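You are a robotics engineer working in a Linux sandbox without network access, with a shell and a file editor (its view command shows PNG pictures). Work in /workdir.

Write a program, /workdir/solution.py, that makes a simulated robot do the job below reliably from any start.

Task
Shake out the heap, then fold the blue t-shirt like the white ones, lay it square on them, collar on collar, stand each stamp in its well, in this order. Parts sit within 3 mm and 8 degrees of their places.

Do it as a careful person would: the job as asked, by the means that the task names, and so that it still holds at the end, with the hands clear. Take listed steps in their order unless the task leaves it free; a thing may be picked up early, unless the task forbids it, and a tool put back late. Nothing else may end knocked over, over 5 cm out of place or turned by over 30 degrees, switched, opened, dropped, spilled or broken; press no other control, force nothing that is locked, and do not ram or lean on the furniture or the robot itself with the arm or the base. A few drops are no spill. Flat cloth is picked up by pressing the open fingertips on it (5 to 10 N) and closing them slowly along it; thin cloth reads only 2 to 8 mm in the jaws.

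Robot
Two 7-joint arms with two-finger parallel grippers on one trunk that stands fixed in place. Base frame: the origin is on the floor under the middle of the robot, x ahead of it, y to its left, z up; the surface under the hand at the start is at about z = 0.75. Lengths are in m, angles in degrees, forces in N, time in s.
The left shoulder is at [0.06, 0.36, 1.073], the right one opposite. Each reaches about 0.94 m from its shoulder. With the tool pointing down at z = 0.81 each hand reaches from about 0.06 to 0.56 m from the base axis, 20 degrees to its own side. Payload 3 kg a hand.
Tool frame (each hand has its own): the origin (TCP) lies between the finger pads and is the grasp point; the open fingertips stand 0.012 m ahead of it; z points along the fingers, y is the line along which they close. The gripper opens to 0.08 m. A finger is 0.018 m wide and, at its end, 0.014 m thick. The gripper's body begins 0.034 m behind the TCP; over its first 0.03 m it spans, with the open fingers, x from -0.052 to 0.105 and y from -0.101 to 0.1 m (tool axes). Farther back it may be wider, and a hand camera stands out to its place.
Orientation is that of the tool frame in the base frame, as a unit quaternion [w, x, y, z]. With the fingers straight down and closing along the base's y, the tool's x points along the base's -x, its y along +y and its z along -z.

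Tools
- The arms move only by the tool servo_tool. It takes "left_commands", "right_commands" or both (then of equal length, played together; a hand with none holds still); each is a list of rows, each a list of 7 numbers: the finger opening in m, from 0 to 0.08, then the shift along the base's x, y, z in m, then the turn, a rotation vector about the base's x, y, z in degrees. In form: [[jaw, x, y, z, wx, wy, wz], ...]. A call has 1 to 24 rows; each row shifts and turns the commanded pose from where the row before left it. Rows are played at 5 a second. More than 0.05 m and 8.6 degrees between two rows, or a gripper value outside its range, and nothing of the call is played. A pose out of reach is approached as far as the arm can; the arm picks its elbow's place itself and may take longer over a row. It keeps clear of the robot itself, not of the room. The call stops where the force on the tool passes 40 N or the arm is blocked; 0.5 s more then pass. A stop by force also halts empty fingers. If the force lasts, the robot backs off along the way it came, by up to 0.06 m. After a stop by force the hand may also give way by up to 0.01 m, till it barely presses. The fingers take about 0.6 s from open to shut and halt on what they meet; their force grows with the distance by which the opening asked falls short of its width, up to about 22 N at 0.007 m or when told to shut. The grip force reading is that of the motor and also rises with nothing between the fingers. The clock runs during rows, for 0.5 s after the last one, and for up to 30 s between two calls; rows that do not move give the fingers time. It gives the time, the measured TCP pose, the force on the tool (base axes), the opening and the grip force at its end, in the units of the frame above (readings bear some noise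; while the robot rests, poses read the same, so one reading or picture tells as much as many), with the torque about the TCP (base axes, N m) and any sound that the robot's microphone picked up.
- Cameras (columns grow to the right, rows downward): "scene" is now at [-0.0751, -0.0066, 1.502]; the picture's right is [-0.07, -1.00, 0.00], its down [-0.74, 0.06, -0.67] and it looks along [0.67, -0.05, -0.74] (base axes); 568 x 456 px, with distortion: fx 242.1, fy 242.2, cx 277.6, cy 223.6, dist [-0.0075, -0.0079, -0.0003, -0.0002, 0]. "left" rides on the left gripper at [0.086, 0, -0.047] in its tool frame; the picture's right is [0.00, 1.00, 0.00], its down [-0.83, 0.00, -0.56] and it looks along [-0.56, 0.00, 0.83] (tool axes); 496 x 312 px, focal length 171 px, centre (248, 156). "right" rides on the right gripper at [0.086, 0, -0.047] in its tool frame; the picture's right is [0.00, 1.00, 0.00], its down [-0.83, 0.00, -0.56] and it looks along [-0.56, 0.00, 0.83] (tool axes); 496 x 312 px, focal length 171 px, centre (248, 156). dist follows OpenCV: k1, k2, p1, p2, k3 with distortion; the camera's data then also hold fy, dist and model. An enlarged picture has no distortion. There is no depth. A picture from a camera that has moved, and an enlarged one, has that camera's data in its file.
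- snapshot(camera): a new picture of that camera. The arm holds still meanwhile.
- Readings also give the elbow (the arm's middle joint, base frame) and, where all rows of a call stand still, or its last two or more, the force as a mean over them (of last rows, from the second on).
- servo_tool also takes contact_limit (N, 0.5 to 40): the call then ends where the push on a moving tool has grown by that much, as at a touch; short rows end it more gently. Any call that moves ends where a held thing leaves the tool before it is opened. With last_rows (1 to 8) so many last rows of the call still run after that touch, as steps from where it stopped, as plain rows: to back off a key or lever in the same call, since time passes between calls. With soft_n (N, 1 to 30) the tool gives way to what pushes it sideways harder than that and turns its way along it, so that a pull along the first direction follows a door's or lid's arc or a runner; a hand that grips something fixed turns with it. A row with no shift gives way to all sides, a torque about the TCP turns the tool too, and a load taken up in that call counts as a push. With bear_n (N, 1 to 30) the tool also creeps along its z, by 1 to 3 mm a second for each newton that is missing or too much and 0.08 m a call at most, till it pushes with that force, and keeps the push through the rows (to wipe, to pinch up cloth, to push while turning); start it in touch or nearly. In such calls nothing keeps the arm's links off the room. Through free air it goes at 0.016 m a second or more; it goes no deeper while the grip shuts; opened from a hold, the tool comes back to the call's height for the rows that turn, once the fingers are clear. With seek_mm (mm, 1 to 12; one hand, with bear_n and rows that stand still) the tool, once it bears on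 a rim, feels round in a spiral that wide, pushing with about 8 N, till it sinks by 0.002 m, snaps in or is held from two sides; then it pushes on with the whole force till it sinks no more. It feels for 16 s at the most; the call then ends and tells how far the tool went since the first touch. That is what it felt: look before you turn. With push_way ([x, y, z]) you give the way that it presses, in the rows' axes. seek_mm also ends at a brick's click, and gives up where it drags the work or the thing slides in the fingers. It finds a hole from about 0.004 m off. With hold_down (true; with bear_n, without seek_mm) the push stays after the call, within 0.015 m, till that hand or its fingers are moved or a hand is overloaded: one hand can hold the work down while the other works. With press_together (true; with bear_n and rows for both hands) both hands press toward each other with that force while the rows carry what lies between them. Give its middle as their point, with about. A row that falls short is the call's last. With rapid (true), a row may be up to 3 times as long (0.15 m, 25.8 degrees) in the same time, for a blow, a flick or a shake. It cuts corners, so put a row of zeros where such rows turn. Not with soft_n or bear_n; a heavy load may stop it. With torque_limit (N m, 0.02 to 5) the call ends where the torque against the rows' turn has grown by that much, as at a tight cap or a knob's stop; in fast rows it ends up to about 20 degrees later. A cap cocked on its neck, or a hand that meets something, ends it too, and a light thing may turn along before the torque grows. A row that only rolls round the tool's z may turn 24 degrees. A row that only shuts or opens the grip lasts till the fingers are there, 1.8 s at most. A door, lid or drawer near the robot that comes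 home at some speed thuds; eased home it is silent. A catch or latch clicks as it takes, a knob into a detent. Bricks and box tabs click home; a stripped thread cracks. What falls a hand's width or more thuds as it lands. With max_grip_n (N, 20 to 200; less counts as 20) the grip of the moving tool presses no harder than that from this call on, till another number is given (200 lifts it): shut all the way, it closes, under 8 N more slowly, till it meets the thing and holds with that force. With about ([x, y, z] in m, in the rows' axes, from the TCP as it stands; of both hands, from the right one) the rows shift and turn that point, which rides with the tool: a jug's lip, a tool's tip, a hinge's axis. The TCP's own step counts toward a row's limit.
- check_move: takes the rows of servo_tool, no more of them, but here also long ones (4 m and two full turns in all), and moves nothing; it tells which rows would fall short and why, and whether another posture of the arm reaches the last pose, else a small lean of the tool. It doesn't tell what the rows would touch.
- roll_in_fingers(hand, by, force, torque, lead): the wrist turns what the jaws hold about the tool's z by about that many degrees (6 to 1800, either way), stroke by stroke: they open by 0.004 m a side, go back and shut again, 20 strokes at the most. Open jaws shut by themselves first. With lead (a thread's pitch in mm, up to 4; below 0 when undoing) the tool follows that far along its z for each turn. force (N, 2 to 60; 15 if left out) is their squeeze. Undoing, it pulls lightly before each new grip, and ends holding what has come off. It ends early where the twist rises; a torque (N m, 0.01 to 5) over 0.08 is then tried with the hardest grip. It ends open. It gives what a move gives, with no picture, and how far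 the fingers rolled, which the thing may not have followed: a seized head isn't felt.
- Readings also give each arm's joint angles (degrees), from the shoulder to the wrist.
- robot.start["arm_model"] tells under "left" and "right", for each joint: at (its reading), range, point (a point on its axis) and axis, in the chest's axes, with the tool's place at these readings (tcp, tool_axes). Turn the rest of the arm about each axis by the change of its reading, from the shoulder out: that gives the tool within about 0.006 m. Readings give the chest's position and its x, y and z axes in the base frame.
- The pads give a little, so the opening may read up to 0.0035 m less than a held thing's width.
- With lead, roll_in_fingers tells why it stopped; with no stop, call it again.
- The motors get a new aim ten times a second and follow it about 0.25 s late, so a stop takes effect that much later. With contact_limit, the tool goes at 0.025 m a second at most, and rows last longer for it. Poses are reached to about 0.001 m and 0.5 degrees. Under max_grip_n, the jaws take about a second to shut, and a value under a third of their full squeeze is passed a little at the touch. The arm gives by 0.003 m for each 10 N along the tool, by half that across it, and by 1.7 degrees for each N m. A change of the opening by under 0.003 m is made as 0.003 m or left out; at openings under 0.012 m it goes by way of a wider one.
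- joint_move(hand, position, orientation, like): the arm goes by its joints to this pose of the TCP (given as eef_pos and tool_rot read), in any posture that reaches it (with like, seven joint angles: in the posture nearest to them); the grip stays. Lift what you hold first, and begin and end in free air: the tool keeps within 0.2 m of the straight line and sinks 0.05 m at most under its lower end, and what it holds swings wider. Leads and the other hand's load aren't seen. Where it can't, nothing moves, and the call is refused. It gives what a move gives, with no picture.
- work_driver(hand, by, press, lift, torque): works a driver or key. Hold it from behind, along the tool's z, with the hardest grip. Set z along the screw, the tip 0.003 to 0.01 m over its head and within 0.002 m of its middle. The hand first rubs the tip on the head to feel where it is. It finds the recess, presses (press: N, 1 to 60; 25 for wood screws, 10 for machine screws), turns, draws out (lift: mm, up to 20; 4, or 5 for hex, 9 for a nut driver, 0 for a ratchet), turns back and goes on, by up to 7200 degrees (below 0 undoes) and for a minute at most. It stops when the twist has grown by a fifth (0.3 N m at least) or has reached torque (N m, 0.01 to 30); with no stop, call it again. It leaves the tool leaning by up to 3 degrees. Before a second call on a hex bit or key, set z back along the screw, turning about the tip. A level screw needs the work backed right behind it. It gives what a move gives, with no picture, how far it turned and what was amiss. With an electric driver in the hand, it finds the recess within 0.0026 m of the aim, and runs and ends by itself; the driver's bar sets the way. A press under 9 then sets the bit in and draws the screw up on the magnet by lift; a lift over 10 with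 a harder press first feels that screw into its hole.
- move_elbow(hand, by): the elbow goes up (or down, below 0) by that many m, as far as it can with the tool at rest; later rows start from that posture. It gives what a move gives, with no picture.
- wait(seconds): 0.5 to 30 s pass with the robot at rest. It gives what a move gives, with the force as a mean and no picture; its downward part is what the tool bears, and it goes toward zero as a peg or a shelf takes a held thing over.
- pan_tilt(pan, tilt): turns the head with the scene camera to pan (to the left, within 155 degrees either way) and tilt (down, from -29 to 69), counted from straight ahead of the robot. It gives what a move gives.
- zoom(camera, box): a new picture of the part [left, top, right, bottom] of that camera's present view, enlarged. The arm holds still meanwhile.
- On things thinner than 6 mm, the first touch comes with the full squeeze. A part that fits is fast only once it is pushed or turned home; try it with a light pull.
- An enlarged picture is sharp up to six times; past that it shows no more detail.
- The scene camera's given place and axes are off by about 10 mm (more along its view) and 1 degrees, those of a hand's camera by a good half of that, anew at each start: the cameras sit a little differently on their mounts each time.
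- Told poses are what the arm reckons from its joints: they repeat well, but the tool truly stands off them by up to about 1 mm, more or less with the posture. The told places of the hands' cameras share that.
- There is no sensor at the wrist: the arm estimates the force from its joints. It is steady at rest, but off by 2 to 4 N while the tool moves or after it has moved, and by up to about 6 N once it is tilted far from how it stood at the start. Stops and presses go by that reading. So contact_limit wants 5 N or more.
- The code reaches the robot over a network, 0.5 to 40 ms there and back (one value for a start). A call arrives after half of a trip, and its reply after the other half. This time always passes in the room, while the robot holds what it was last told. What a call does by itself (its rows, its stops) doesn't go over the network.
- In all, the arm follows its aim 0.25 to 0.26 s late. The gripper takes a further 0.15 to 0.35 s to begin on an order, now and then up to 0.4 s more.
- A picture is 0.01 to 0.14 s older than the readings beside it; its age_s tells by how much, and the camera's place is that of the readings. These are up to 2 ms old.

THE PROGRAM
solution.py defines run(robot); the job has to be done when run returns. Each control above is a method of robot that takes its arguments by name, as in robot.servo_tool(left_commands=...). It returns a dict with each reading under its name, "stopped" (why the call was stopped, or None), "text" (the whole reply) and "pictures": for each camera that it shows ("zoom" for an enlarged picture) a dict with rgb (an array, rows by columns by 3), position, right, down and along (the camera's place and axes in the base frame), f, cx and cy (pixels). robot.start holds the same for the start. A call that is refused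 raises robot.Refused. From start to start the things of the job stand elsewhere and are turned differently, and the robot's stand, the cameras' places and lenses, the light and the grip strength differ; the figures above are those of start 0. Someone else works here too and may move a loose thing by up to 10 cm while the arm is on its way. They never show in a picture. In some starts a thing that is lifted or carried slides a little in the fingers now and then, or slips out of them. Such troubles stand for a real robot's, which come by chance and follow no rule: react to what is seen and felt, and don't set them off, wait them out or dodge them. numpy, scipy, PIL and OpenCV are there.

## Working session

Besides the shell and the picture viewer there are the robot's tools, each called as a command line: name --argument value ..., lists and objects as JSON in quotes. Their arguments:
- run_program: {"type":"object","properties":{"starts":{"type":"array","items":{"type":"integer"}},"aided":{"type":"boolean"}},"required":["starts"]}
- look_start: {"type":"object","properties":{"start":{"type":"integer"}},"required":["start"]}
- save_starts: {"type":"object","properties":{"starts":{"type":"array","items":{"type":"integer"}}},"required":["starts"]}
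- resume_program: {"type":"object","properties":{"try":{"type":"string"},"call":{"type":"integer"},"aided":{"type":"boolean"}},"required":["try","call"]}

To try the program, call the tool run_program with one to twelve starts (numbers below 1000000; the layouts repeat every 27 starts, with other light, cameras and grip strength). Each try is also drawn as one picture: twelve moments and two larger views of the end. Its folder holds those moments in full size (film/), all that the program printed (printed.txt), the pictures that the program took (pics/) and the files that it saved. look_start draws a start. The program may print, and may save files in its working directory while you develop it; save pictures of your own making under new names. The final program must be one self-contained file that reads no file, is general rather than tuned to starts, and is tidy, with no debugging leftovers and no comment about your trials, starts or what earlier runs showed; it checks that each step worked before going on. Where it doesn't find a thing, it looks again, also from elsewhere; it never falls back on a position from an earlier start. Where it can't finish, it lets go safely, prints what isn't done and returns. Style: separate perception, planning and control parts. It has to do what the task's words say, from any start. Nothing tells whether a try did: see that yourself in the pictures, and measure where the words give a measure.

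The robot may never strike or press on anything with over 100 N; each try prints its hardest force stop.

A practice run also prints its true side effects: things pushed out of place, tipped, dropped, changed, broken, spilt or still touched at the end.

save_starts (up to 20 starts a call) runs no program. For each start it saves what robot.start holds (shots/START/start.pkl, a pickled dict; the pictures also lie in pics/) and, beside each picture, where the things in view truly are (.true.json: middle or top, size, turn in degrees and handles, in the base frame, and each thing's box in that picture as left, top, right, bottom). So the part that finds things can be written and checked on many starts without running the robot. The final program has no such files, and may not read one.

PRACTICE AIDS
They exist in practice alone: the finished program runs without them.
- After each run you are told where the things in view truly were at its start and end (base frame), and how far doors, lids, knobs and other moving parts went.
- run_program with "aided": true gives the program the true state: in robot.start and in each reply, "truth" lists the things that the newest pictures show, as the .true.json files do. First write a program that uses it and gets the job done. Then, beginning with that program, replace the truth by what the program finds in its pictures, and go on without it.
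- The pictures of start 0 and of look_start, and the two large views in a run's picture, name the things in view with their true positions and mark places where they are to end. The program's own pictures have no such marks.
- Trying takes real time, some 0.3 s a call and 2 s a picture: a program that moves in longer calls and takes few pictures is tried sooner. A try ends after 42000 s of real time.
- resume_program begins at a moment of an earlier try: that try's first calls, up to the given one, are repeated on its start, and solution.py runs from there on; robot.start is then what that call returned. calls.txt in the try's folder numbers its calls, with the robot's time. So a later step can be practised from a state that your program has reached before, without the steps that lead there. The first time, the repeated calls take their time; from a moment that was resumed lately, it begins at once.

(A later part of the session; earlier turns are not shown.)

```bash
cd /workdir; cat src/d1_reach.py src/d3_shirt_plan.py
```

```text
TRAVEL_HEIGHT = TABLE + 0.11
HAND_BALLS = np.array([[0, y, -0.067, 0.034] for y in (-0.072, -0.036, 0, 0.036, 0.072)]
                      + [[0.086, 0, -0.052, 0.026], [0.055, 0, -0.07, 0.022], [0, 0, -0.012, 0.024]]
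                      + [[0, 0, z, 0.048] for z in (-0.125, -0.18, -0.245)])
ARM_BALLS = np.array([[s, 0, 0.055] for s in (0, 0.25, 0.5, 0.75, 1)] + [[s, 0.085, 0.045] for s in (0, 0.2, 0.4)])


def other_hand(hand):
    return HANDS[hand == "left"]


def arm_joints(hand, pose):
    """Elbow (held high) and wrist of an arm in this pose, and the level direction toward its inner side."""
    shoulder, pointing = SHOULDER[hand], pose.R[..., 2]
    flange = pose.p - 0.207 * pointing
    side = unit(np.cross(UP, flange - shoulder))
    wrist = flange + 0.088 * unit(np.cross(side, pointing))
    span = np.linalg.norm(wrist - shoulder, axis=-1, keepdims=True)
    line = (wrist - shoulder) / span
    along = np.clip((0.3266 ** 2 - 0.3928 ** 2 + span ** 2) / (2 * span), -0.326, 0.326)
    elbow = shoulder + along * line + np.sqrt(0.3266 ** 2 - along ** 2) * unit(UP - line * line[..., 2:])
    return elbow, wrist, -SIDE[hand] * side


def balls_at(middles, radii):
    return np.concatenate([middles, np.broadcast_to(radii, middles.shape[:-1])[..., None]], axis=-1)


def tool_balls(pose, balls):
    return balls_at(pose.p[..., None, :] + balls[:, :3] @ pose.R.swapaxes(-1, -2), balls[:, 3])


def arm_balls(hand, pose):
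    """Balls (x, y, z, radius) that cover hand and forearm, and the reach that the arm has to spare."""
    elbow, wrist, inward = (point[..., None, :] for point in arm_joints(hand, pose))
    forearm = balls_at(wrist + (elbow - wrist) * ARM_BALLS[:, :1] + inward * ARM_BALLS[:, 1:2], ARM_BALLS[:, 2])
    return (np.concatenate([tool_balls(pose, HAND_BALLS), forearm], axis=-2),
            0.715 - np.linalg.norm(wrist[..., 0, :] - SHOULDER[hand], axis=-1))


def ball_gap(balls, others):
    """The smallest gap between each set of balls and one set of others."""
    gaps = (cdist(balls.reshape(-1, 4)[:, :3], others[:, :3]) - others[:, 3]).min(axis=1)
    return (gaps.reshape(balls.shape[:-1]) - balls[..., 3]).min(axis=-1)


def wrist_middle(hand, point):
    """The hand's heading at which its wrist is halfway between the stops."""
    line = point - SHOULDER[hand]
    return np.degrees(np.arctan2(line[..., 1], line[..., 0])) + 135 * SIDE[hand]


def wrist_room(hand, pose):
    """Degrees that the wrist can still roll before its stop."""
    return 164 - abs(pose.az - wrist_middle(hand, pose.p))


def pose_cost(hand, pose, obstacles=None):
    """How awkward a pose is: near the end of the reach or of the wrist's roll, tilted, or close to obstacles."""
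    balls, spare = arm_balls(hand, pose)
    cost = ((pose.lean / 40) ** 2 + (pose.roll / 20) ** 2 + np.maximum(0, 10 - wrist_room(hand, pose)) / 12
            + np.maximum(0, 0.015 - spare) * 200 + np.maximum(0, spare - 0.44) * 30)
    if obstacles is not None:
        fingers = np.array([[0, s * (pose.jaw / 2 + 0.008), z, 0.012] for s in (-1, 1) for z in (0.002, -0.015)])
        cost += np.maximum(0, 0.006 - ball_gap(np.concatenate([balls, tool_balls(pose, fingers)], axis=-2), obstacles)) * 500
    return cost


def viewing_poses(hand, point, height, side, wish, firmness, obstacles):
    """Poses, best first, from which the hand's camera sees a point clear of the fingers, side degrees off its middle."""
    options = []
    for az, lean in product(np.round(wish.az / 15) * 15 + np.arange(-360, 361, 15), (12, 0, -8, 24, 36)):
        R = Pose(point, az, lean).R
        sight = R @ CAMERA_AXES @ [np.tan(np.radians(side)), -0.3, 1.0]
        pose = Pose(point + sight * height / sight[2] - R @ CAMERA_IN_TOOL, az, lean)
        if wrist_room(hand, pose) > -5:
            unwished = abs(lean - wish.lean) / 30 + abs(az - wish.az) / 150
            options.append((pose_cost(hand, pose, obstacles) + firmness * unwished, pose))
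    return [pose for _, pose in sorted(options, key=lambda option: option[0])]


def sample_legs(start, legs):
    """The hands' poses, row by row, along legs."""
    hands = [hand for hand in HANDS if any(hand in leg for leg in legs)]
    now, path = dict(start), []
    for leg in legs:
        step, count = leg.get("step", 0.048), leg.get("rows", 1)
        spin = leg.get("spin", 8.0 if step <= 0.05 else 15.0)
        for hand in hands:
            a, b = now[hand], leg.get(hand, now[hand])
            angle = np.hypot(b.az - a.az, b.lean - a.lean) + abs(b.roll - a.roll)
            count = int(max(count, np.ceil(np.linalg.norm(b.p - a.p) / step - 1e-6), np.ceil(angle / spin)))
        path += [{hand: now[hand].toward(leg.get(hand, now[hand]), (i + 1) / count) for hand in hands}
                 for i in range(count)]
        now.update(path[-1])
    return path


def gap_along(start, legs):
    """The smallest gap between the arms along legs."""
    path = sample_legs(start, [{**leg, "step": 0.06, "spin": 20} for leg in legs])
    return min(ball_gap(*[arm_balls(hand, {**start, **poses}[hand])[0] for hand in HANDS]) for poses in path)


def travel_legs(start, goals):
    """Legs up, across and down to the goals; two hands go together, or in turn where that keeps them farther apart."""
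    def high(pose):
        return pose.but(z=max(pose.p[2], TRAVEL_HEIGHT))

    rise = {hand: high(start[hand]) for hand in goals if start[hand].p[2] < TRAVEL_HEIGHT - 0.015}
    across = {hand: high(goal) for hand, goal in goals.items()}
    down = {hand: goal for hand, goal in goals.items() if goal.p[2] < TRAVEL_HEIGHT}
    ways = [[across]]
    if len(goals) == 2 and gap_along({**start, **rise}, ways[0]) < 0.045:
        ways += [[{hand: across[hand]} for hand in order] for order in permutations(HANDS)]
        ways.sort(key=lambda way: -round(gap_along({**start, **rise}, way), 2))
    return [{**leg, "step": 0.035 if leg is down else 0.09} for leg in [rise, *ways[0], down] if leg]


def parking_pose(hand, present):
    """A pose out of the way of the other arm and of the scene camera."""
    if hand == "left":
        return Pose([0.45, 0.48, 1.08], np.clip(present.az, 5, 200), 10)
    return Pose([0.42, -0.58, 1.08], np.clip(present.az, -200, -20), 10)
OPEN_EDGE = Polynomial([0.158, -0.02])
FOLDED_EDGE = Polynomial([0.086, 0.027])
TILTS = np.array(list(product((0, -8, -15, 8, 16, 22, 28, 34, 40, 46), (0, -15, 15))))
COST_LIMIT = 12.0
LIFT = ((0.02, 0.045), (0.04, 0.11), (0.1, 0.21), (0.11, 0.3))
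DRAPE = ((0.125, 0.275), (0.11, 0.228), (0.045, 0.178), (-0.035, 0.103), (-0.1, 0.04))


@dataclass
class Grip:
    """The path of the fingertips from a pinch on, the opening before it, and the hand's wished heading."""
    path: np.ndarray
    jaw: float
    az: float
    slack: float = 45.0
    period: float = 180.0


@dataclass
class Stance:
    """A heading with which a hand may follow a grip. Poses, their costs and the balls that cover the arm are
    listed by point of the path and by tilt; raised has the balls for the hand's way in and out."""
    cost: float
    poses: Pose
    costs: np.ndarray
    balls: np.ndarray
    raised: np.ndarray

    @cached_property
    def least_cost(self):
        return self.cost + path_cost(self.costs.min(axis=1))


def path_cost(costs):
    return 0.8 * costs[0] + 0.7 * max(costs)


def best_stances(hand, grip, present, obstacles):
    lean, roll = TILTS.T
    tips = 0.012 * np.cos(np.radians(lean)) + 0.008 * np.sin(np.radians(abs(lean)))
    stances = []
    for az in np.round(wrist_middle(hand, grip.path[0]) / 15) * 15 + grip.az % 15 + np.arange(-180, 166, 15):
        poses = Pose(grip.path[:, None] + tips[:, None] * UP, az, lean, roll, grip.jaw)
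        balls, raised = (arm_balls(hand, poses.but(p=p))[0] for p in (poses.p, poses.p * [1, 1, 0] + TRAVEL_HEIGHT * UP))
        costs = (pose_cost(hand, poses, obstacles) + np.maximum(0, -lean) / 30
                 + 500 * np.maximum(0, TABLE + 0.05 - balls[..., :5, 2].min(axis=-1)))
        costs[0] += np.where(roll == 0, np.maximum(0, lean - 28) / 6, np.inf)
        cost = abs(az - present.az) / 300 + (wrap(az - grip.az, grip.period) / grip.slack) ** 2
        stances.append(Stance(cost, poses, costs, balls, raised))
    return sorted(stances, key=lambda stance: stance.least_cost)[:18]


def crowding(first, second):
    """The cost of two arms' closeness, for each pair of their sets of balls."""
    gaps = cdist(first[..., :3].reshape(-1, 3), second[..., :3].reshape(-1, 3)).reshape(first.shape[:2] + second.shape[:2])
    gaps = ((gaps - second[0, :, 3]).min(axis=3) - first[0, :, 3:]).min(axis=1)
    return 40 * np.maximum(0, 0.06 - gaps) + 1000 * np.maximum(0, 0.038 - gaps)


def choose_tilts(stances):
    """The cost and each hand's poses if, point by point, the hands take the best tilts for their stances."""
    count, chosen, totals = len(stances[0].costs), [], []
    for point in range(count):
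        costs = [stance.costs[point] + (np.sum((TILTS - TILTS[chosen[-1][i]]) ** 2, axis=1) / 400 if chosen else 0)
                 for i, stance in enumerate(stances)]
        fair = [np.nonzero(cost < cost.min() + 5)[0] for cost in costs]
        total = costs[0][fair[0]]
        if len(stances) == 2:
            crowded = crowding(stances[0].balls[point, fair[0]], stances[1].balls[point, fair[1]])
            if point in (0, count - 1):
                crowded = np.maximum(crowded, crowding(stances[0].raised[point, fair[0]], stances[1].raised[point, fair[1]]))
            total = total[:, None] + costs[1][fair[1]] + crowded
        chosen.append([tilts[i] for tilts, i in zip(fair, np.unravel_index(total.argmin(), total.shape))])
        totals.append(total.min())
    return (sum(stance.cost for stance in stances) + path_cost(totals),
            [[Pose(stance.poses.p[point, tilt], stance.poses.az, *TILTS[tilt], stance.poses.jaw) for point, tilt in enumerate(tilts)]
             for stance, tilts in zip(stances, zip(*chosen))])


def plan_grips(grips, choices, present, obstacles):
    """The cost and each hand's poses for doing the grips at the same time, with the best choice of hands for them."""
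    least, plan = np.inf, None
    for hands in choices:
        for stances in product(*[best_stances(hand, grip, present[hand], obstacles) for hand, grip in zip(hands, grips)]):
            if sum(stance.least_cost for stance in stances) < least:
                cost, poses = choose_tilts(stances)
                if cost < least:
                    least, plan = cost, dict(zip(hands, poses))
    LOG("    plan", round(least, 1), {h[0]: (round(q[0].az), [int(p.lean) for p in q[::3]], [int(p.roll) for p in q if p.roll]) for h, q in plan.items()})  #D
    return least, plan


def tip_grip(hand, point, inward):
    """Pinches a corner so that the cloth will lead toward the other hand when both point ahead."""
    return Grip(np.array([at_height(point, TABLE + 0.001), at_height(point, TABLE + 0.06)]), 0.035,
                inward + (70 if hand == "left" else -90), period=360)


def arc(start, end, height):
    angles = np.linspace(0, np.pi, 7)[:, None]
    return start + (end - start) * (1 - np.cos(angles)) / 2 + height * np.linalg.norm(end - start) / 2 * np.sin(angles) * UP


def floor_at(points, board):
    """The height of what lies under points: the table, or the board that has this corner."""
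    offset = np.asarray(points)[..., :2] - board
    return TABLE + BOARD[2] * np.all((offset > 0) & (offset < BOARD[:2]), axis=-1)


def folding_place(edge, board, obstacles):
    """Where the open shirt is best laid: its hem far but in reach, its collar on the table, and clear of other things."""
    def cost(frame):
        outline = frame.world(np.c_[SHIRT, np.zeros(len(SHIRT))])
        overlap = depth_inside(outline, obstacles).max() + 0.025
        reach = [np.linalg.norm((frame.world([0.016, y, 0]) - SHOULDER[hand])[:2]) for hand, y in (("left", -0.07), ("right", -0.145))]
        excess = np.array([overlap / 0.015, (reach[0] - 0.85) / 0.01, (reach[1] - 0.845) / 0.015,
                           (edge + 0.02 - outline[:, 0].min()) / 0.025, (outline[:, 1].max() + 0.01 - board[1]) / 0.05])
        return np.sum(np.maximum(0, excess) ** 2) + 10 * max(reach)

    return min((Body([x, board[1] - y, CLOTH], turn(180 * UP))
                for x in np.arange(0.77, 0.95, 0.005) for y in np.arange(0.16, 0.27, 0.005)), key=cost)


def holding_reach(z):
    return np.interp(z, (0.8, 1.0, 1.2, 1.37), (0.885, 0.925, 0.925, 0.885))


def holding_pose(hand, point):
    """The pose in which a hand holds cloth up at a point."""
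    line = np.asarray(point) - SHOULDER[hand]
    reach = np.linalg.norm(line[:2])
    lean = np.interp(reach, (0.55, 0.88), (0, 40)) + np.interp(point[2], (0.85, 1.35), (0, np.interp(reach, (0.35, 0.6), (10, 50))))
    return Pose(point - max(0, reach - holding_reach(point[2])) * unit(at_height(line, 0)), heading(line) + 5 * SIDE[hand], lean, jaw=0)


def holding_leg(middle, width, step):
    """Both hands side by side about a middle, or as near to it as both reach."""
    ahead = SHOULDER["left"][0] + np.sqrt(holding_reach(middle[2]) ** 2 - (abs(middle[1]) + SHOULDER["left"][1] - width / 2) ** 2)
    spots = {hand: [min(middle[0], ahead), middle[1] + SIDE[hand] * width / 2, middle[2]] for hand in HANDS}
    return {**{hand: holding_pose(hand, np.array(spot)) for hand, spot in spots.items()}, "step": step}


def corner_grip(point):
    """Pinches a corner of the hem."""
    return Grip(np.array([at_height(point, TABLE + 0.001), at_height(point, TABLE + 0.06)]), 0.035, 0, period=360)


def side_grips(outline, frame, side, edge, board, obstacles):
    """Folds over the sleeve and the hem's corner on one side, as far as they stick out."""
    def room(spot):
        level = np.ptp(floor_at(spot[:2] + ring(4, 0.014, 0.042, 45), board)) == 0 and spot[0] > edge + 0.012
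        return min(0.03, ball_gap(balls_at(spot[None] + 0.01 * UP, 0), obstacles)) + level

    local = frame.local(outline) * [1, side, 1]
    sleeve = np.argmax(np.where((local[:, 0] > 0.22) & (outline[:, 0] > edge + 0.012), local[:, 1] + 0.15 * local[:, 0], -1))
    hem = np.argmax(np.where(local[:, 0] < 0.15, local[:, 1] - 0.7 * local[:, 0], -1))
    grips = []
    for index, bend, insets in ((sleeve, 0.01, np.linspace((0.003, 0.022), (-0.021, 0.086), 9)), (hem, 0.022, [(-0.018, 0.014)])):
        excess = local[index, 1] - FOLDED_EDGE(local[index, 0])
        start = max((frame.world((local[index] - [*inset, 0]) * [1, side, 1]) for inset in insets
                     if inset[1] < max(0.025, excess - 0.04)), key=room)
        if excess > 0.05:
            way = 2 * (side * frame.local(start)[1] - FOLDED_EDGE(local[index, 0]) - bend)
        else:
            way = 2 * excess
        if excess > 0.014:
            goal = at_height(start - side * way * frame.R[:, 1], TABLE + 0.016)
            start = at_height(start, floor_at(start, board) + 0.001)
            grips.append(Grip(arc(start, goal, 0.85), 0.035, heading(frame.R[:, 0]), 60))
    return grips


def end_corners(outline, frame):
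    """How far from the axis of a panel, which points toward the robot, each hand pinches the panel's far end."""
    return {hand: -SIDE[hand] * (side_edge(outline, frame, -SIDE[hand], np.array([0.03]))[0] - 0.016) for hand in HANDS}


def hem_grips(outline, frame):
    """Folds the lower part of the long strip over toward the collar."""
    crease = SHIRT[:, 0].max() - PILE_LENGTH - 0.02
    over = arc(np.array([0.016, 0, 0.02]), np.array([2 * crease - 0.016, 0, 0.03]), 0.7)
    return [Grip(frame.world(np.vstack([[0.016, 0, -0.001], over]) + [0, y, 0]), 0.032, heading(frame.R[:, 1]), 90)
            for y in end_corners(outline, frame).values()]


def hinging_pose(hand, point, ahead):
    """The pose in which a hand holds its corner of the fold of a packet that lies along a heading."""
    if hand == "right":
        return Pose(point, ahead - 90, np.interp(point[2], (TABLE + 0.03, TABLE + 0.1), (-10, -24)), jaw=0.04)
    return Pose(point, ahead - 50, np.interp(np.linalg.norm((point - SHOULDER[hand])[:2]), (0.84, 0.9), (24, 42)), jaw=0.04)


def stacking_plan(outline, packet, pile):
    """Each hand's poses that take the packet by its fold, hang it up and lay it face up on the pile."""
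    corners, ahead, plan = end_corners(outline, packet), heading(-packet.R[:, 0]), {}
    for hand, y in corners.items():
        across = SIDE[hand] * (corners["right"] - corners["left"]) / 2
        plan[hand] = ([hinging_pose(hand, packet.world([0.016, y, 0.014]), ahead)]
                      + [hinging_pose(hand, packet.world([x, y, z]), ahead) for x, z in LIFT]
                      + [hinging_pose(hand, pile.world([x, across, z]), heading(pile.R[:, 0])) for x, z in DRAPE])
    return plan


def stacking_cost(pile, outline, edge):
    """How badly the pile would lie for both hands to lay on it the packet with this outline; under 1 is good."""
    reach = [np.linalg.norm((pile.world([x, 0.075, 0]) - SHOULDER["left"])[:2]) for x, _ in (DRAPE[0], DRAPE[-1])]
    rim = pile_outline(pile)
    excess = np.array([(reach[0] - 0.885) / 0.02, (reach[1] - 0.845) / 0.02, (abs(heading(pile.R[:, 0]) - 4) - 4) / 25,
                       (depth_inside(outline[::8], rim).max() + 0.035) / 0.025, (edge + 0.01 - rim[:, 0].min()) / 0.025])
    return np.linalg.norm(np.maximum(0, excess))


def plan_push(pile, side, lean, cost):
    """The right hand's poses that push the pile sideways (1: to its left) with both fingertips, along the arc
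    whose end has the least cost, and where the pile will then lie."""
    def pose(body, line):
        across = -side * (PILE_WIDTH / 2 + 0.009 + 0.008 * np.sin(np.radians(lean)))
        return Pose(at_height(body.world([np.clip(line, -0.05, 0.025), across, 0]), TABLE + 0.02),
                    heading(body.R[:, 0]) - 180 - 90 * side, lean)

    options = []
    for drift, bend in product(range(-24, 25, 6), np.linspace(-5, 5, 11)):
        line = 0.012 * side * bend - np.tan(np.radians(drift)) * PILE_WIDTH / 2
        if -0.08 < line < 0.062:
            step = Body(at_height(0.01 * direction(side * (90 - drift)), 0), turn(np.degrees(0.01 * bend) * UP))
            track = list(accumulate([step] * 32, combined, initial=pile))
            effort = pose_cost("right", pose(pile, line)) + abs(drift) / 100 + abs(bend) / 30
            options += [(cost(track[n]) + n / 40 + effort, line, track[:n + 1]) for n in range(1, 33)]
    _, line, track = min(options, key=lambda option: option[0])
    return [pose(pile, line).but(by=-0.025 * side * pile.R[:, 1])] + [pose(body, line) for body in track[::-2][::-1]], track[-1]
```

```bash
cd /workdir; cat src/e1_arms.py src/e2_survey.py
```

```text
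class Trouble(Exception):
    """A step did not go as planned."""


class Arms:
    """Moves the hands along legs. A leg is a dict with the hands' goal poses and, if wanted,
    step (m a row), spin (degrees a row) and rows (the least number of rows)."""

    def __init__(self, robot):
        self.robot, self.state = robot, dict(robot.start)
        self.pose = {}
        for hand in HANDS:
            tool = self.tool(hand)
            self.pose[hand] = Pose(tool.p, wrist_middle(hand, tool.p), jaw=min(0.08, self.width(hand))).fitted(tool.p, tool.R)

    def tool(self, hand):
        w, x, y, z = self.state[hand + "_tool_rot"]
        return Body(self.state[hand + "_eef_pos"], Rotation.from_quat([x, y, z, w]).as_matrix())

    def width(self, hand):
        return self.state[hand + "_width"]

    def force(self, hand):
        return np.array(self.state[hand + "_wrist_force"])

    def call(self, name, **arguments):
        try:
            reply = getattr(self.robot, name)(**arguments)
        except self.robot.Refused as refusal:
            raise Trouble(f"the robot refused {name}: {refusal}") from refusal
        self.state.update({key: value for key, value in reply.items() if key != "pictures"})
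        return reply

    def commands(self, path):
        rows, before = {hand + "_commands": [] for hand in path[0]}, dict(self.pose)
        for poses in path:
            for hand, pose in poses.items():
                step = (pose.jaw, *(pose.p - before[hand].p), *turn_vector(pose.R @ before[hand].R.T))
                rows[hand + "_commands"].append([float(value) for value in step])
            before.update(poses)
        return rows

    def can(self, *legs):
        """Whether the robot expects to follow these legs in full."""
        path = sample_legs(self.pose, [{**leg, "step": 0.5, "spin": 60, "rows": 1} for leg in legs])
        try:
            text = self.call("check_move", **self.commands(path[:24]))["text"]
        except Trouble:
            return False
        if "would fall short" in text: LOG("   check:", text[:200])  #D
        return "would fall short" not in text

    def attempt(self, *legs, **options):
        """Plays the legs; False if the robot was stopped or fell short."""
        path = sample_legs(self.pose, legs)
        while path:
            part, path = path[:24], path[24:]
            rows = self.commands(part)
            table = np.concatenate(list(rows.values()))
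            if np.linalg.norm(table[:, 1:4], axis=1).max() > 0.0499 or np.linalg.norm(table[:, 4:], axis=1).max() > 8.55:
                rows["rapid"] = True
            stopped = self.call("servo_tool", **rows, **options)["stopped"]
            self.pose.update(part[-1])
            tools = {hand: self.tool(hand) for hand in part[-1]}
            short = [hand for hand, tool in tools.items() if np.linalg.norm(tool.p - self.pose[hand].p) > 0.014
                     or np.linalg.norm(turn_vector(tool.R @ self.pose[hand].R.T)) > 5]
            if stopped or short:
                LOG("   !!", short, str(stopped)[:110], [(t.p - self.pose[h].p).round(3) for h, t in tools.items()], TEXT(self.state))  #D
                for hand, tool in tools.items():
                    self.pose[hand] = self.pose[hand].fitted(tool.p, tool.R)
                return False
        return True

    def run(self, *legs, **options):
        if not self.attempt(*legs, **options):
            raise Trouble("a hand could not follow its path")

    def travel(self, still=0, **goals):
        """Brings hands to their goals through free air."""
        self.run(*travel_legs(self.pose, goals), *[goals] * still)

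    def settle(self, hand, goal):
        """Brings the measured pose to the goal more closely than one move does."""
        for _ in range(2):
            tool, aim = self.tool(hand), self.pose[hand]
            miss, twist = goal.p - tool.p, goal.R @ tool.R.T
            if np.linalg.norm(miss * [1, 1, 0.3]) > 0.0005 or np.linalg.norm(turn_vector(twist)) > 0.7:
                self.run({hand: aim.fitted(aim.p + miss, twist @ aim.R), "rows": 2})

    def lift_elbows(self, *hands):
        for hand in hands:
            sag = arm_joints(hand, self.pose[hand])[0][2] - self.state[hand + "_elbow"][2]
            if sag > 0.04:
                self.call("move_elbow", hand=hand, by=float(sag))
                LOG("   elbow", hand, round(sag, 3), STATE(self))  #D

    def let_go(self):
        """Puts down whatever the hands hold, opens them and raises them."""
        for hand in HANDS:
            pose = self.pose[hand]
            if pose.jaw < 0.002 and pose.p[2] > TABLE + 0.07 and self.width(hand) > 0.001:
                self.attempt({hand: pose.but(z=TABLE + 0.12 if pose.p[2] > TABLE + 0.12 else None)})
                self.attempt({hand: self.pose[hand].but(z=TABLE + 0.04)}, contact_limit=6)
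        for hand in HANDS:
            opened = self.pose[hand].but(jaw=max(self.pose[hand].jaw, 0.04))
            self.attempt({hand: opened}, {hand: opened.but(z=max(opened.p[2], TRAVEL_HEIGHT))})

    @contextmanager
    def recovering(self):
        """Frees the hands after a step that went wrong, so that it can be tried again."""
        try:
            yield
        except Trouble as trouble:
            LOG("TROUBLE", trouble)  #D
            self.let_go()

    def park(self, *hands):
        goals = {hand: parking_pose(hand, self.pose[hand]) for hand in hands}
        if goals := {hand: goal for hand, goal in goals.items() if np.linalg.norm(goal.p - self.pose[hand].p) > 0.01}:
            self.travel(**goals)
            self.lift_elbows(*goals)


class Eyes:
    """Takes enlarged pictures of places, with the cameras' measured mounts."""

    def __init__(self, arms):
        self.arms = arms
        self.mounts = {camera: np.zeros(6) for camera in (*HANDS, "scene")}
        self.whole = {camera: View(arms.call("snapshot", camera=camera)["pictures"][camera], camera)
                      for camera in self.mounts}
        self.in_tool = {hand: relative(arms.tool(hand), Body(*self.whole[hand].told)) for hand in HANDS}

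    def see(self, camera, point, size):
        """A view of the given size in metres around a point, from where the camera is."""
        whole = self.whole[camera]
        if camera in HANDS:
            place = combined(self.arms.tool(camera), self.in_tool[camera])
            whole.told = (place.p, place.R)
        whole.remount(self.mounts[camera])
        full = np.array(whole.rgb.shape[1::-1])
        half = full * np.clip(size * whole.scale(point) / full[1], 1 / 6, 1) / 2
        middle = np.clip(whole.pixels(point), half, full - half)
        box = [int(round(value)) for value in (*(middle - half), *(middle + half))]
        picture = self.arms.call("zoom", camera=camera, box=box)["pictures"]["zoom"]
        KEEP(self, camera, picture)  #D
        return View(picture, camera, self.mounts[camera])

    def look(self, hand, point, size, height, side=0.0, az=None, lean=12.0):
        """Brings a hand's camera over a point and takes a view of it."""
        arms, other = self.arms, other_hand(hand)
        wish = Pose(point, arms.pose[hand].az if az is None else az, lean)
        other_arm = arm_balls(other, arms.pose[other])[0] + [0, 0, 0, 0.05]
        for pose in viewing_poses(hand, point, height, side, wish, 1 if az is None else 3, other_arm)[:30:3]:
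            if arms.can(*travel_legs(arms.pose, {hand: pose})):
                arms.travel(still=1, **{hand: pose})
                return self.see(hand, point, size)
        raise Trouble("no view from the hand's camera can be reached")
class Table:
    """What is where: found by looking, and kept up to date."""

    def __init__(self, arms, eyes):
        self.arms, self.eyes = arms, eyes
        self.holder = self.pile = self.edge = self.board = None
        self.stamps, self.seated = {}, set()

    def search(self, name, spot, hand, near=None):
        """Looks for something: where it was, with the scene camera, then with a hand's camera all over its side."""
        if near is not None and (found := spot(self.eyes.look(hand, near, 0.5, 0.34))) is not None:
            return found
        side = SIDE[hand]
        for x, y in ((0.65, 0.2 if side > 0 else -0.5), (0.6, 0.0 if side > 0 else -0.3)):
            if (found := spot(self.eyes.see("scene", np.array([x, y, TABLE]), 0.55))) is not None:
                return found
        for x, y in product((0.6, 0.75, 0.45), (0.2, 0.4, 0.0) if side > 0 else (-0.5, -0.3, -0.7)):
            with suppress(Trouble):
                if (found := spot(self.eyes.look(hand, np.array([x, y, TABLE]), 0.5, 0.34))) is not None:
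                    return found
        raise Trouble(f"the {name} was not found")

    def measure_mount(self, hand, marks, body, sight):
        """Views a marked body from several sides and works out how the hand's camera sits; returns the body."""
        level, ahead, sign = body.p[2], heading(body.p - SHOULDER[hand]), SIDE[hand]
        for _ in range(3):
            sightings = []
            for az, lean, height, side in ((260, 12, 0.26, -20), (180, -8, 0.2, 28), (95, 0, 0.2, -28), (85, 36, 0.18, 25),
                                           (15, 36, 0.2, -10)):
                view = self.eyes.look(hand, body.p, 0.3, height, sign * side, ahead + sign * az, lean)
                if (seen := sight(view)) is not None:
                    body = seen[0]
                    sightings.append((view, seen[1]))
            if len(sightings) >= 4:
                mount, body, miss = calibrate(on_floor(marks), body, level, sightings)
                LOG("mount", hand, len(sightings), (mount[:3] * 1000).round(1), mount[3:].round(2), body.p.round(4), turn_vector(body.R).round(1), round(miss, 2))  #D
                if miss < 2.5:
                    self.eyes.mounts[hand] = mount
                    return body
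        raise Trouble(f"the {hand} camera could not be calibrated")

    def survey(self):
        def wells(view):
            if (rough := spot_holder(view)) is not None:
                holder, share = fit_holder([view], rough)
                return (holder, view.pixels(holder.world(on_floor(WELLS)))) if share > 0.6 else None

        self.arms.park(*HANDS)
        self.pile = self.measure_mount("right", PRINT, self.search("white pile", spot_pile, "right")[0], spot_pile)
        self.pile = Body(at_height(self.pile.p, PILE_TOP), turn(heading(self.pile.R[:, 0]) * UP))
        self.arms.park("right")
        self.holder = self.measure_mount("left", WELLS, self.search("stamp holder", spot_holder, "left"), wells)
        for back in (0.18, 0.26, 0.12):
            view = self.eyes.look("left", at_height(self.holder.p - [back, 0.08, 0], TABLE), 1.0, 0.36, az=160)
            self.edge = find_table_edge(view, self.holder.p[1] + np.linspace(-0.25, 0.1, 30))
            if self.edge is not None:
                self.board = find_board(view, self.holder, self.edge)
                LOG("edge", self.edge, "board", *self.board[::-1])  #D
                return
        raise Trouble("the table's edge was not found")

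    def find_pile(self):
        """Measures the pile's place anew, from right above it."""
        for _ in range(3):
            if seen := spot_pile(self.eyes.look("right", self.pile.p, 0.4, 0.3)):
                self.pile = seen[0]
                return
            self.arms.park("right")
            self.pile = self.search("white pile", spot_pile, "right")[0]
        raise Trouble("the white pile could not be measured")

    def check_holder(self):
        """Measures the holder's pose anew and sees which stamps stand in their wells."""
        for again in range(3):
            if again:
                self.holder = self.search("stamp holder", lambda view: spot_holder(view, self.seated), "left", self.holder.p)
            views = [self.eyes.look("left", self.holder.p, 0.22, 0.21, side) for side in (-18, 18)]
            standing = [well_poses(colour, self.holder, -WELL_DEPTH)[0] for colour in self.seated]
            holder, share = fit_holder(views, self.holder, standing)
            LOG("  holder", holder.p.round(4), turn_vector(holder.R).round(1), round(share, 2))  #D
            if share > 0.55:
                break
        else:
            raise Trouble("the stamp holder could not be measured")
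        self.holder = holder
        for colour in sorted(self.seated):
            self.stamps[colour] = well_poses(colour, holder, -WELL_DEPTH)[0]
            stamp, share = refit_stamp(colour, views, self.stamps[colour], holder)
            LOG("    seated?", colour, round(share, 2), ((relative(holder, stamp).p - at_height(WELLS[colour], 0)) * 1000).round(1), round(relative(holder, stamp).tilt))  #D
            if share < 0.6 or not is_seated(colour, stamp, holder):
                self.seated.remove(colour)

    def inspect_stamp(self, colour, near):
        """The stamp's pose from close views around a place, or None."""
        for az in (None, 20):
            views = [self.eyes.look("left", near, 0.15, 0.19, side, az) for side in (-24, 24)]
            heads = find_knobs(colour, views, near, 0.12)
            if not heads:
                return None
            stamp, share = fit_stamp(colour, views, heads, self.holder)
            LOG("  inspect", colour, stamp.p.round(4), round(stamp.tilt), round(share, 2), TRUE(self.arms, colour, stamp))  #D
            if share > 0.52:
                return stamp
            near = at_height(heads[0], TABLE + 0.025)
        return None

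    def overviews(self, middle):
        return [self.eyes.look("left", at_height(middle, TABLE), 0.45, 0.34, side, az=90) for side in (-16, 16)]

    def find_stamp(self, colour, views=None):
        """Looks for a stamp where it was last, then in overviews of ever more of the table."""
        last = self.stamps.get(colour)
        stamp = last and self.inspect_stamp(colour, last.world(HEAD / 2))
        board = np.array([self.edge + 0.16, self.board[1] + 0.09, TABLE])
        middles = [last.p] if last else [board]
        middles += [board + [x, y, 0] for x, y in product((0, 0.2), (0, -0.2, 0.2))]
        while stamp is None and middles:
            middle = middles.pop(0)
            with suppress(Trouble):
                views = views or self.overviews(middle)
                heads = find_knobs(colour, views, middle, 0.32)
                for head in heads[:1] + [head for head in heads if np.linalg.norm(head - heads[0]) > 0.07]:
                    stamp = stamp or self.inspect_stamp(colour, at_height(head, TABLE + 0.025))
            views = None
        if stamp is None:
            self.stamps.pop(colour, None)
            raise Trouble(f"the {colour} stamp was not found")
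        self.stamps[colour] = stamp
        return stamp

    def obstacles(self, but=None):
        pile = np.c_[pile_outline(self.pile) - 0.015 * UP, np.full(len(pile_outline(self.pile)), 0.015)]
        return np.vstack([stamp_balls(stamp for colour, stamp in self.stamps.items() if colour != but),
                          holder_balls(self.holder), pile])
```

```bash
cd /workdir; cat src/e4_shirt.py; cat dev/devhead.py
```

```text
class ClothHands:
    """Pinches, carries and releases cloth."""

    def __init__(self, table):
        self.table, self.arms, self.eyes = table, table.arms, table.eyes

    def holding(self):
        return [hand for hand in HANDS if self.arms.pose[hand].jaw == 0 and self.arms.width(hand) > 0.0012]

    def press(self, poses):
        """Sets the open fingertips on the cloth till they press on it."""
        arms = self.arms
        arms.travel(still=1, **{hand: pose.but(by=0.018 * UP) for hand, pose in poses.items()})
        free = {hand: arms.force(hand)[2] for hand in poses}
        for _ in range(4):
            arms.attempt({**poses, "step": 0.006})
            push = {hand: arms.force(hand)[2] - free[hand] for hand in poses}
            LOG("    press", {h[0]: (arms.tool(h).p.round(4).tolist(), round(float(f), 1)) for h, f in push.items()})  #D
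            poses = {hand: arms.pose[hand].but(by=0.0003 * (force - 8) * UP) for hand, force in push.items() if not 4 < force < 16}
            if not poses:
                return

    def carry(self, plan):
        """Pinches the cloth at the first of each hand's poses and follows the others; False if a hand did not get it."""
        self.press({hand: poses[0] for hand, poses in plan.items()})
        legs = [{**{hand: pose.but(jaw=0) for hand, pose in zip(plan, poses)}, "step": 0.04} for poses in zip(*plan.values())]
        self.arms.attempt({hand: self.arms.pose[hand].but(jaw=0) for hand in plan}, legs[1], max_grip_n=200)
        LOG("    pinched", {h[0]: self.arms.width(h) for h in plan})  #D
        if not set(plan) <= set(self.holding()):
            self.arms.attempt({hand: legs[0][hand].but(by=0.012 * UP) for hand in plan})
            return False
        return self.arms.attempt(*legs[2:])

    def release(self, *hands, jaw=0.035):
        opened = {hand: self.arms.pose[hand].but(jaw=jaw) for hand in hands}
        self.arms.attempt(opened, {hand: pose.but(z=max(pose.p[2], TRAVEL_HEIGHT)) for hand, pose in opened.items()})

    def fold(self, grips):
        cost, plan = plan_grips(grips, permutations(HANDS, len(grips)), self.arms.pose, self.table.obstacles())
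        if cost > 2 * COST_LIMIT:
            raise Trouble("the shirt lies out of reach")
        self.arms.park(*[hand for hand in HANDS if hand not in plan])
        self.carry(plan)
        self.release(*plan)

    def top_view(self, middle, size, z=CLOTH):
        """A view of the whole shirt from the right hand's camera, and the shirt's outline."""
        self.arms.park("left")
        for _ in range(4):
            view = self.eyes.look("right", at_height(middle, z), size, 0.92 * size, az=0, lean=24)
            outline = shirt_outline([view], middle, z)
            if outline is None:
                outline = self.table.search("blue shirt", lambda seen: shirt_outline([seen], [0.6, -0.2], z, 0.6), "right")
            elif view.clear(view.pixels(outline + 0.03 * (outline - outline.mean(axis=0)))).all():
                return view, outline
            middle, size = (outline.min(axis=0) + outline.max(axis=0)) / 2, min(0.6, size + 0.04)
        raise Trouble("the blue shirt could not be seen whole")


class Unfolding(ClothHands):
    """Shakes the heap out and lays the shirt open, face down, with its collar toward the robot."""

    def __init__(self, table):
        super().__init__(table)
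        between = (table.board[1] + pile_outline(table.pile)[:, 1].max()) / 2
        self.middle = np.array([max(table.edge + 0.2, 0.56), max(between, table.board[1] - 0.25), CLOTH])

    def take_tip(self, hand, tips):
        """Pinches the first of the tips that the hand reaches; whether it then holds cloth."""
        other_arm = arm_balls(other_hand(hand), self.arms.pose[other_hand(hand)])[0] + [0, 0, 0, 0.04]
        for point, inward in tips:
            cost, plan = plan_grips([tip_grip(hand, point, inward)], [[hand]], self.arms.pose, np.vstack([self.table.obstacles(), other_arm]))
            LOG("  tip", hand, point.round(3), round(inward), NEAR(point))  #D
            if cost < COST_LIMIT and point[0] > self.table.edge + 0.02:
                return self.carry(plan)
        return False

    def pick_up(self, toward):
        """The right hand takes the shirt by its left cuff, or else by a corner on the side that toward points to."""
        view, outline = self.top_view(self.middle, 0.44)
        middle, size = outline.mean(axis=0), np.ptp(outline, axis=0).max() + 0.08
        if size < 0.38:
            views = [self.eyes.look("right", middle, size, 0.36, side, az=0) for side in (-20, 20)]
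            outline = shirt_outline([view, *views], middle, mask=heap_mask)
        if outline is None:
            raise Trouble("the blue shirt was moved")
        self.take_tip("right", find_tips(outline, outline.mean(axis=0) - toward))

    def hang(self, hand, spot):
        """Lets the shirt hang from one hand over a spot and shakes it."""
        heights = (0.55, 0.62, 0.55, 0.62, 0.55)
        legs = [{hand: holding_pose(hand, at_height(spot, TABLE + height)), "step": 0.1} for height in heights]
        self.arms.run({hand: holding_pose(hand, at_height(self.middle, TABLE + 0.35)), "step": 0.08}, *legs)

    def trail(self, hand, start, way, end_height):
        """Hangs the shirt up and lets it trail on the table along a way."""
        self.hang(hand, start)
        spots = ((start, 0.51), (start + 0.3 * way, 0.43), (start + way, end_height))
        self.arms.run(*[{hand: holding_pose(hand, at_height(spot, TABLE + height)), "step": 0.06} for spot, height in spots])

    def take_lowest(self, hand):
        """The free hand takes the corner that hangs lowest from the other one."""
        holder = other_hand(hand)
        start, way = self.middle + [0.05, 0.015 - 0.075 * SIDE[holder], 0], np.array([-0.17, 0.31 * SIDE[holder], 0])
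        self.arms.park(hand)
        self.trail(holder, start, way, 0.26)
        outline = shirt_outline([self.eyes.look(hand, start + 0.15 * way, 0.34, 0.32, az=0, lean=24)], start, reach=0.25)
        if outline is None:
            raise Trouble("the shirt does not trail on the table")
        return self.take_tip(hand, [corner_at(outline, np.argmin(outline @ way))])

    def stretch(self):
        """Holds the shirt taut between the hands and shakes it.

        Returns their distance, whether the shirt hangs square and whether its front faces the robot."""
        arms, middle = self.arms, np.array([self.middle[0] - 0.09, self.middle[1], TABLE + 0.5])
        width = np.clip(np.linalg.norm(arms.pose["left"].p - arms.pose["right"].p) + 0.03, 0.3, 0.4)
        arms.run(holding_leg(middle, width, 0.08))
        apart = {hand: arms.pose[hand].but(by=[0, SIDE[hand] * (0.56 - width) / 2, 0]) for hand in HANDS}
        arms.attempt({**apart, "step": 0.01}, contact_limit=5.5)
        width = arms.tool("left").p[1] - arms.tool("right").p[1] - 0.015
        arms.run(*[holding_leg(middle + [shift, 0, shift], width, 0.14) for shift in (0, 0.05, -0.03, 0.05, -0.03, 0)])
        spots = hanging_spots(arms.tool("left").p, arms.tool("right").p)
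        for _ in range(2):
            arms.call("wait", seconds=0.5)
            view = self.eyes.see("scene", middle - 0.17 * UP, 0.62)
            if square := hangs_square(view, spots):
                break
        LOG("  stretch", round(width, 3), square, [NEAR(arms.tool(h).p) for h in HANDS])  #D
        if len(self.holding()) < 2:
            raise Trouble("the shirt slipped out of the fingers")
        return width, square and width > 0.37, shows_print(view, spots)

    def lay(self, width, way, height):
        """Draws the stretched shirt over the table, away from the robot (way 1) or toward it (-1)."""
        spots = ((-0.25, 0.41, 0.08), (-0.2, 0.28, 0.06), (0.04, 0.09, 0.06), (0.14, height, 0.04))
        self.arms.run(*[holding_leg(at_height(self.middle + [way * x, 0, 0], TABLE + z), width, step) for x, z, step in spots])

    def take_free_sleeve(self, hem_hand, width, crosswise):
        """Lays out the shirt held by a cuff and the hem, and takes the other cuff; returns the hand that takes it.

        If the shirt is held crosswise, by the wrong cuff for that hand, both hands let go and that hand takes it."""
        hand = other_hand(hem_hand) if crosswise else hem_hand
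        self.lay(width, 1, 0.075)
        self.release(*{hand, hem_hand})
        if crosswise:
            self.arms.park(hem_hand)
        near = self.middle + [-0.05, 0.07 * SIDE[hem_hand], 0]
        outline = shirt_outline([self.eyes.look(hand, near, 0.36, 0.33, az=0, lean=24)], near, reach=0.25)
        if outline is not None:
            way = np.where(outline[:, 0] < self.middle[0], outline @ [-1, SIDE[hem_hand], 0], -np.inf)
            self.take_tip(hand, [corner_at(outline, np.argmax(way))])
        return hand

    def hold_by_cuffs(self, toward):
        """Changes grip till the shirt hangs from both cuffs; returns the distance of the hands."""
        newest, diagonal = "right", False
        for _ in range(16):
            holding = self.holding()
            LOG(" holding", holding, STATE(self.arms))  #D
            with suppress(Trouble):
                if not holding:
                    self.pick_up(toward)
                elif len(holding) == 1:
                    newest, diagonal = other_hand(holding[0]), True
                    self.take_lowest(newest)
                else:
                    width, square, front = self.stretch()
                    if square:
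                        return width
                    if diagonal and width > 0.42:
                        newest, diagonal = self.take_free_sleeve(newest, width, front), False
                    else:
                        self.release(other_hand(newest))
        raise Trouble("the shirt could not be taken by its cuffs")

    def hang_by_hem(self):
        """Takes the hem of the laid shirt by its corners and shakes the shirt out; returns the distance of the hands."""
        for _ in range(3):
            corners = find_hem(self.top_view(self.middle + [0.02, 0, 0], 0.54)[1])
            if corners is None:
                raise Trouble("the hem does not lie flat")
            plan = plan_grips([corner_grip(corners[hand]) for hand in HANDS], [HANDS], self.arms.pose, self.table.obstacles())[1]
            LOG("  hem", [(NEAR(q[0].p), round(float(q[0].p[0]), 2)) for q in plan.values()])  #D
            if self.carry(plan):
                break
            self.release(*HANDS)
        else:
            raise Trouble("the hem could not be picked up")
        hem, width = (corners["left"] + corners["right"]) / 2, np.linalg.norm(corners["left"] - corners["right"]) - 0.015
        spots = ((0.13, 0.2, 0.06), (0.23, 0.36, 0.06), *[(0.23, z, 0.1) for z in (0.58, 0.48, 0.58, 0.48, 0.58, 0.48)])
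        self.arms.run(*[holding_leg(hem + [-x, 0, z], width, step) for x, z, step in spots])
        if len(self.holding()) < 2:
            raise Trouble("the hem slipped out of the fingers")
        return width

    def spread(self, width):
        """Lays the shirt that hangs by its hem down from the collar on; returns the frame at the middle of the hem."""
        place = folding_place(self.table.edge, self.table.board, self.table.obstacles())
        LOG("place", place.p.round(3), "edge", self.table.edge)  #D
        spots = ((0.44, 0.46, 0.05), (0.43, 0.41, 0.03), (0.35, 0.34, 0.05), (0.14, 0.13, 0.05), (0.017, 0.025, 0.04))
        self.arms.run(*[holding_leg(place.world([x, 0, z]), width, step) for x, z, step in spots])
        self.release(*HANDS)
        return place

    def lay_open(self):
        """Returns the frame at the middle of the hem, and the outline of the open shirt."""
        toward = np.zeros(3)
        for _ in range(4):
            try:
                self.lay(self.hold_by_cuffs(toward), -1, 0.04)
                self.release(*HANDS)
                frame = self.spread(self.hang_by_hem())
                view, outline = self.top_view(frame.world([0.19, 0, 0]), 0.56)
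                LOG("  open", TRUTH.get("blue t-shirt", {}).get("lies_open"))  #D
                if not shows_print(view, level_grid(frame.world([0.27, 0, 0]), 0.09, STEP)):
                    return frame, outline
                toward = np.array([-0.1, 0.2, 0])
            except Trouble as trouble:
                LOG("TROUBLE", trouble)  #D
                self.free_hands()
        raise Trouble("the blue shirt could not be laid open")

    def free_hands(self):
        """Lays down what the hands still hold in the middle of the free table."""
        if len(self.holding()) == 2:
            self.arms.attempt(holding_leg(at_height(self.middle, TABLE + 0.45), 0.28, 0.06))
            self.release("left")
        for hand in self.holding():
            with suppress(Trouble):
                self.arms.park(other_hand(hand))
                self.trail(hand, self.middle + [0.14, 0, 0], np.array([-0.25, 0, 0]), 0.035)
        self.arms.let_go()


class Folding(ClothHands):
    """Folds the open shirt and lays it on the pile."""

    def fold_sides(self, frame, outline):
        """Returns the long strip's frame and outline."""
        table, edges = self.table, {1: OPEN_EDGE, -1: OPEN_EDGE}
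        for side in (1, -1):
            frame = fit_panel(outline, frame, 0.21, edges)
            for _ in range(3):
                grips = side_grips(outline, frame, side, table.edge, table.board, table.obstacles())
                LOG("  side", side, frame.p.round(3), round(heading(frame.R[:, 0])), (side_edge(outline, frame, side, np.arange(0.02, 0.41, 0.06)) * 1000).round(), len(grips))  #D
                if not grips:
                    break
                self.fold(grips)
                outline = self.top_view(frame.world([0.19, 0, 0]), 0.56)[1]
                frame = fit_panel(outline, frame, 0.21, {-side: edges[-side]})
            edges[side] = FOLDED_EDGE
        return fit_panel(outline, frame, 0.34, edges), outline

    def fold_hem(self, frame, outline):
        """Returns the frame at the middle of the packet's fold, and the packet's outline."""
        for _ in range(3):
            self.fold(hem_grips(outline, frame))
            outline = self.top_view(frame.world([0.28, 0, 0]), 0.4)[1]
            frame = fit_panel(outline, frame, 0.14, {1: FOLDED_EDGE, -1: FOLDED_EDGE})
            LOG("  packet", frame.p.round(3), round(heading(frame.R[:, 0])), frame.local(outline).min(0).round(3), frame.local(outline).max(0).round(3))  #D
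            if frame.local(outline)[:, 0].max() < 0.38:
                return frame, outline
        raise Trouble("the hem could not be folded up")

    def push_pile(self, side, lean, cost):
        """Pushes the pile to where its cost is least; False if there is nothing to gain."""
        arms, table = self.arms, self.table
        poses, pushed = plan_push(table.pile, side, lean, cost)
        if cost(pushed) > cost(table.pile) - 0.6:
            return False
        back = poses[-1].but(by=at_height(-0.02 * direction(poses[-1].az), 0))
        arms.park("left")
        arms.travel(right=poses[0].but(z=TRAVEL_HEIGHT + 0.03))
        arms.run(*[{"right": pose, "step": 0.035} for pose in (poses[0], *poses, poses[-1], back, back, back.but(z=TRAVEL_HEIGHT + 0.03))])
        table.pile = pushed
        return True

    def stack(self, packet, outline):
        table = self.table
        table.find_pile()
        home = table.pile
        for _ in range(3):
            LOG("  pile", table.pile.p.round(3), round(heading(table.pile.R[:, 0])), stacking_cost(table.pile, outline, table.edge).round(1))  #D
            if not self.push_pile(1, 14, lambda pile: stacking_cost(pile, outline, table.edge)):
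                break
            table.find_pile()
        self.carry(stacking_plan(outline, packet, table.pile))
        self.release(*HANDS, jaw=0.04)
        outline = self.top_view(table.pile.p, 0.36, PILE_TOP + 0.01)[1]
        LOG("  stacked", table.pile.local(outline).min(0).round(3), table.pile.local(outline).max(0).round(3), TRUTH.get("blue t-shirt", {}).get("top_z"))  #D
        self.push_pile(-1, 45, lambda pile: np.hypot(np.linalg.norm(pile.p - home.p) / 0.02, turn_vector(pile.R @ home.R.T)[2] / 10))
        outline = self.top_view(home.p, 0.36, PILE_TOP + 0.01)[1]
import time,pickle,sys,traceback
T0=time.time(); KEPT=[0]; TRUTH={}; CLOCK=[0]
def LOG(*a):
    with open('log.txt','a') as f: print(f'{CLOCK[0]:.0f}/{time.time()-T0:.0f}',*a,file=f)
def TEXT(s): return ' '.join(l for l in s.get('text','').split('\n') if not l.startswith(('left_','right_','time','chest','head','stopped')))[:260]
def STATE(A):
    L=A.state; return ' | '.join(f"{h[0]} {np.round(L[h+'_eef_pos'],3).tolist()} w={L[h+'_width']} F={L[h+'_wrist_force']} q={np.round(L[h+'_joint angles']).astype(int).tolist()}" for h in HANDS)
def KEEP(eyes,cam,pic):
    f=sys._getframe(2)
    while f.f_code.co_name in('look','see','<listcomp>','<lambda>','overviews','top_view'): f=f.f_back
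    KEPT[0]+=1; st=eyes.arms.state; n=f'p{KEPT[0]:03d}_{f.f_code.co_name}'; CLOCK[0]=st['time_s']
    for t in st.get('truth') or []:
        if t['name']!='folded white t-shirt' or t['centre'][2]>0.77: TRUTH[t['name']]=t
    cv2.imwrite(n+'.png',pic['rgb'][...,::-1])
    pickle.dump(dict(cam=cam,mount=eyes.mounts[cam],pic={k:v for k,v in pic.items() if k!='rgb'},state={k:v for k,v in st.items() if k not in('pictures','text','truth','arm_model')},truth=dict(TRUTH)),open(n+'.pkl','wb'))
NAME={'red':'round stamp','green':'square stamp','orange':'triangular stamp','purple':'hexagonal stamp','yellow':'oval stamp'}
def TRUE(A,c,b):
    t=TRUTH.get(NAME[c]); return f'p{KEPT[0]} '+(f"true err {((b.world([0,0,.0255])-t['centre'])*1000).round(1)} tilt {t['tilt']}" if t else '')
def NEAR(p):
    t=TRUTH.get('blue t-shirt')
    if not t: return ''
    d=np.linalg.norm(np.array(t['own_corners'])[:,:2]-p[:2],axis=1); return f'corner {d.argmin()} at {d.min()*1000:.0f}'
```

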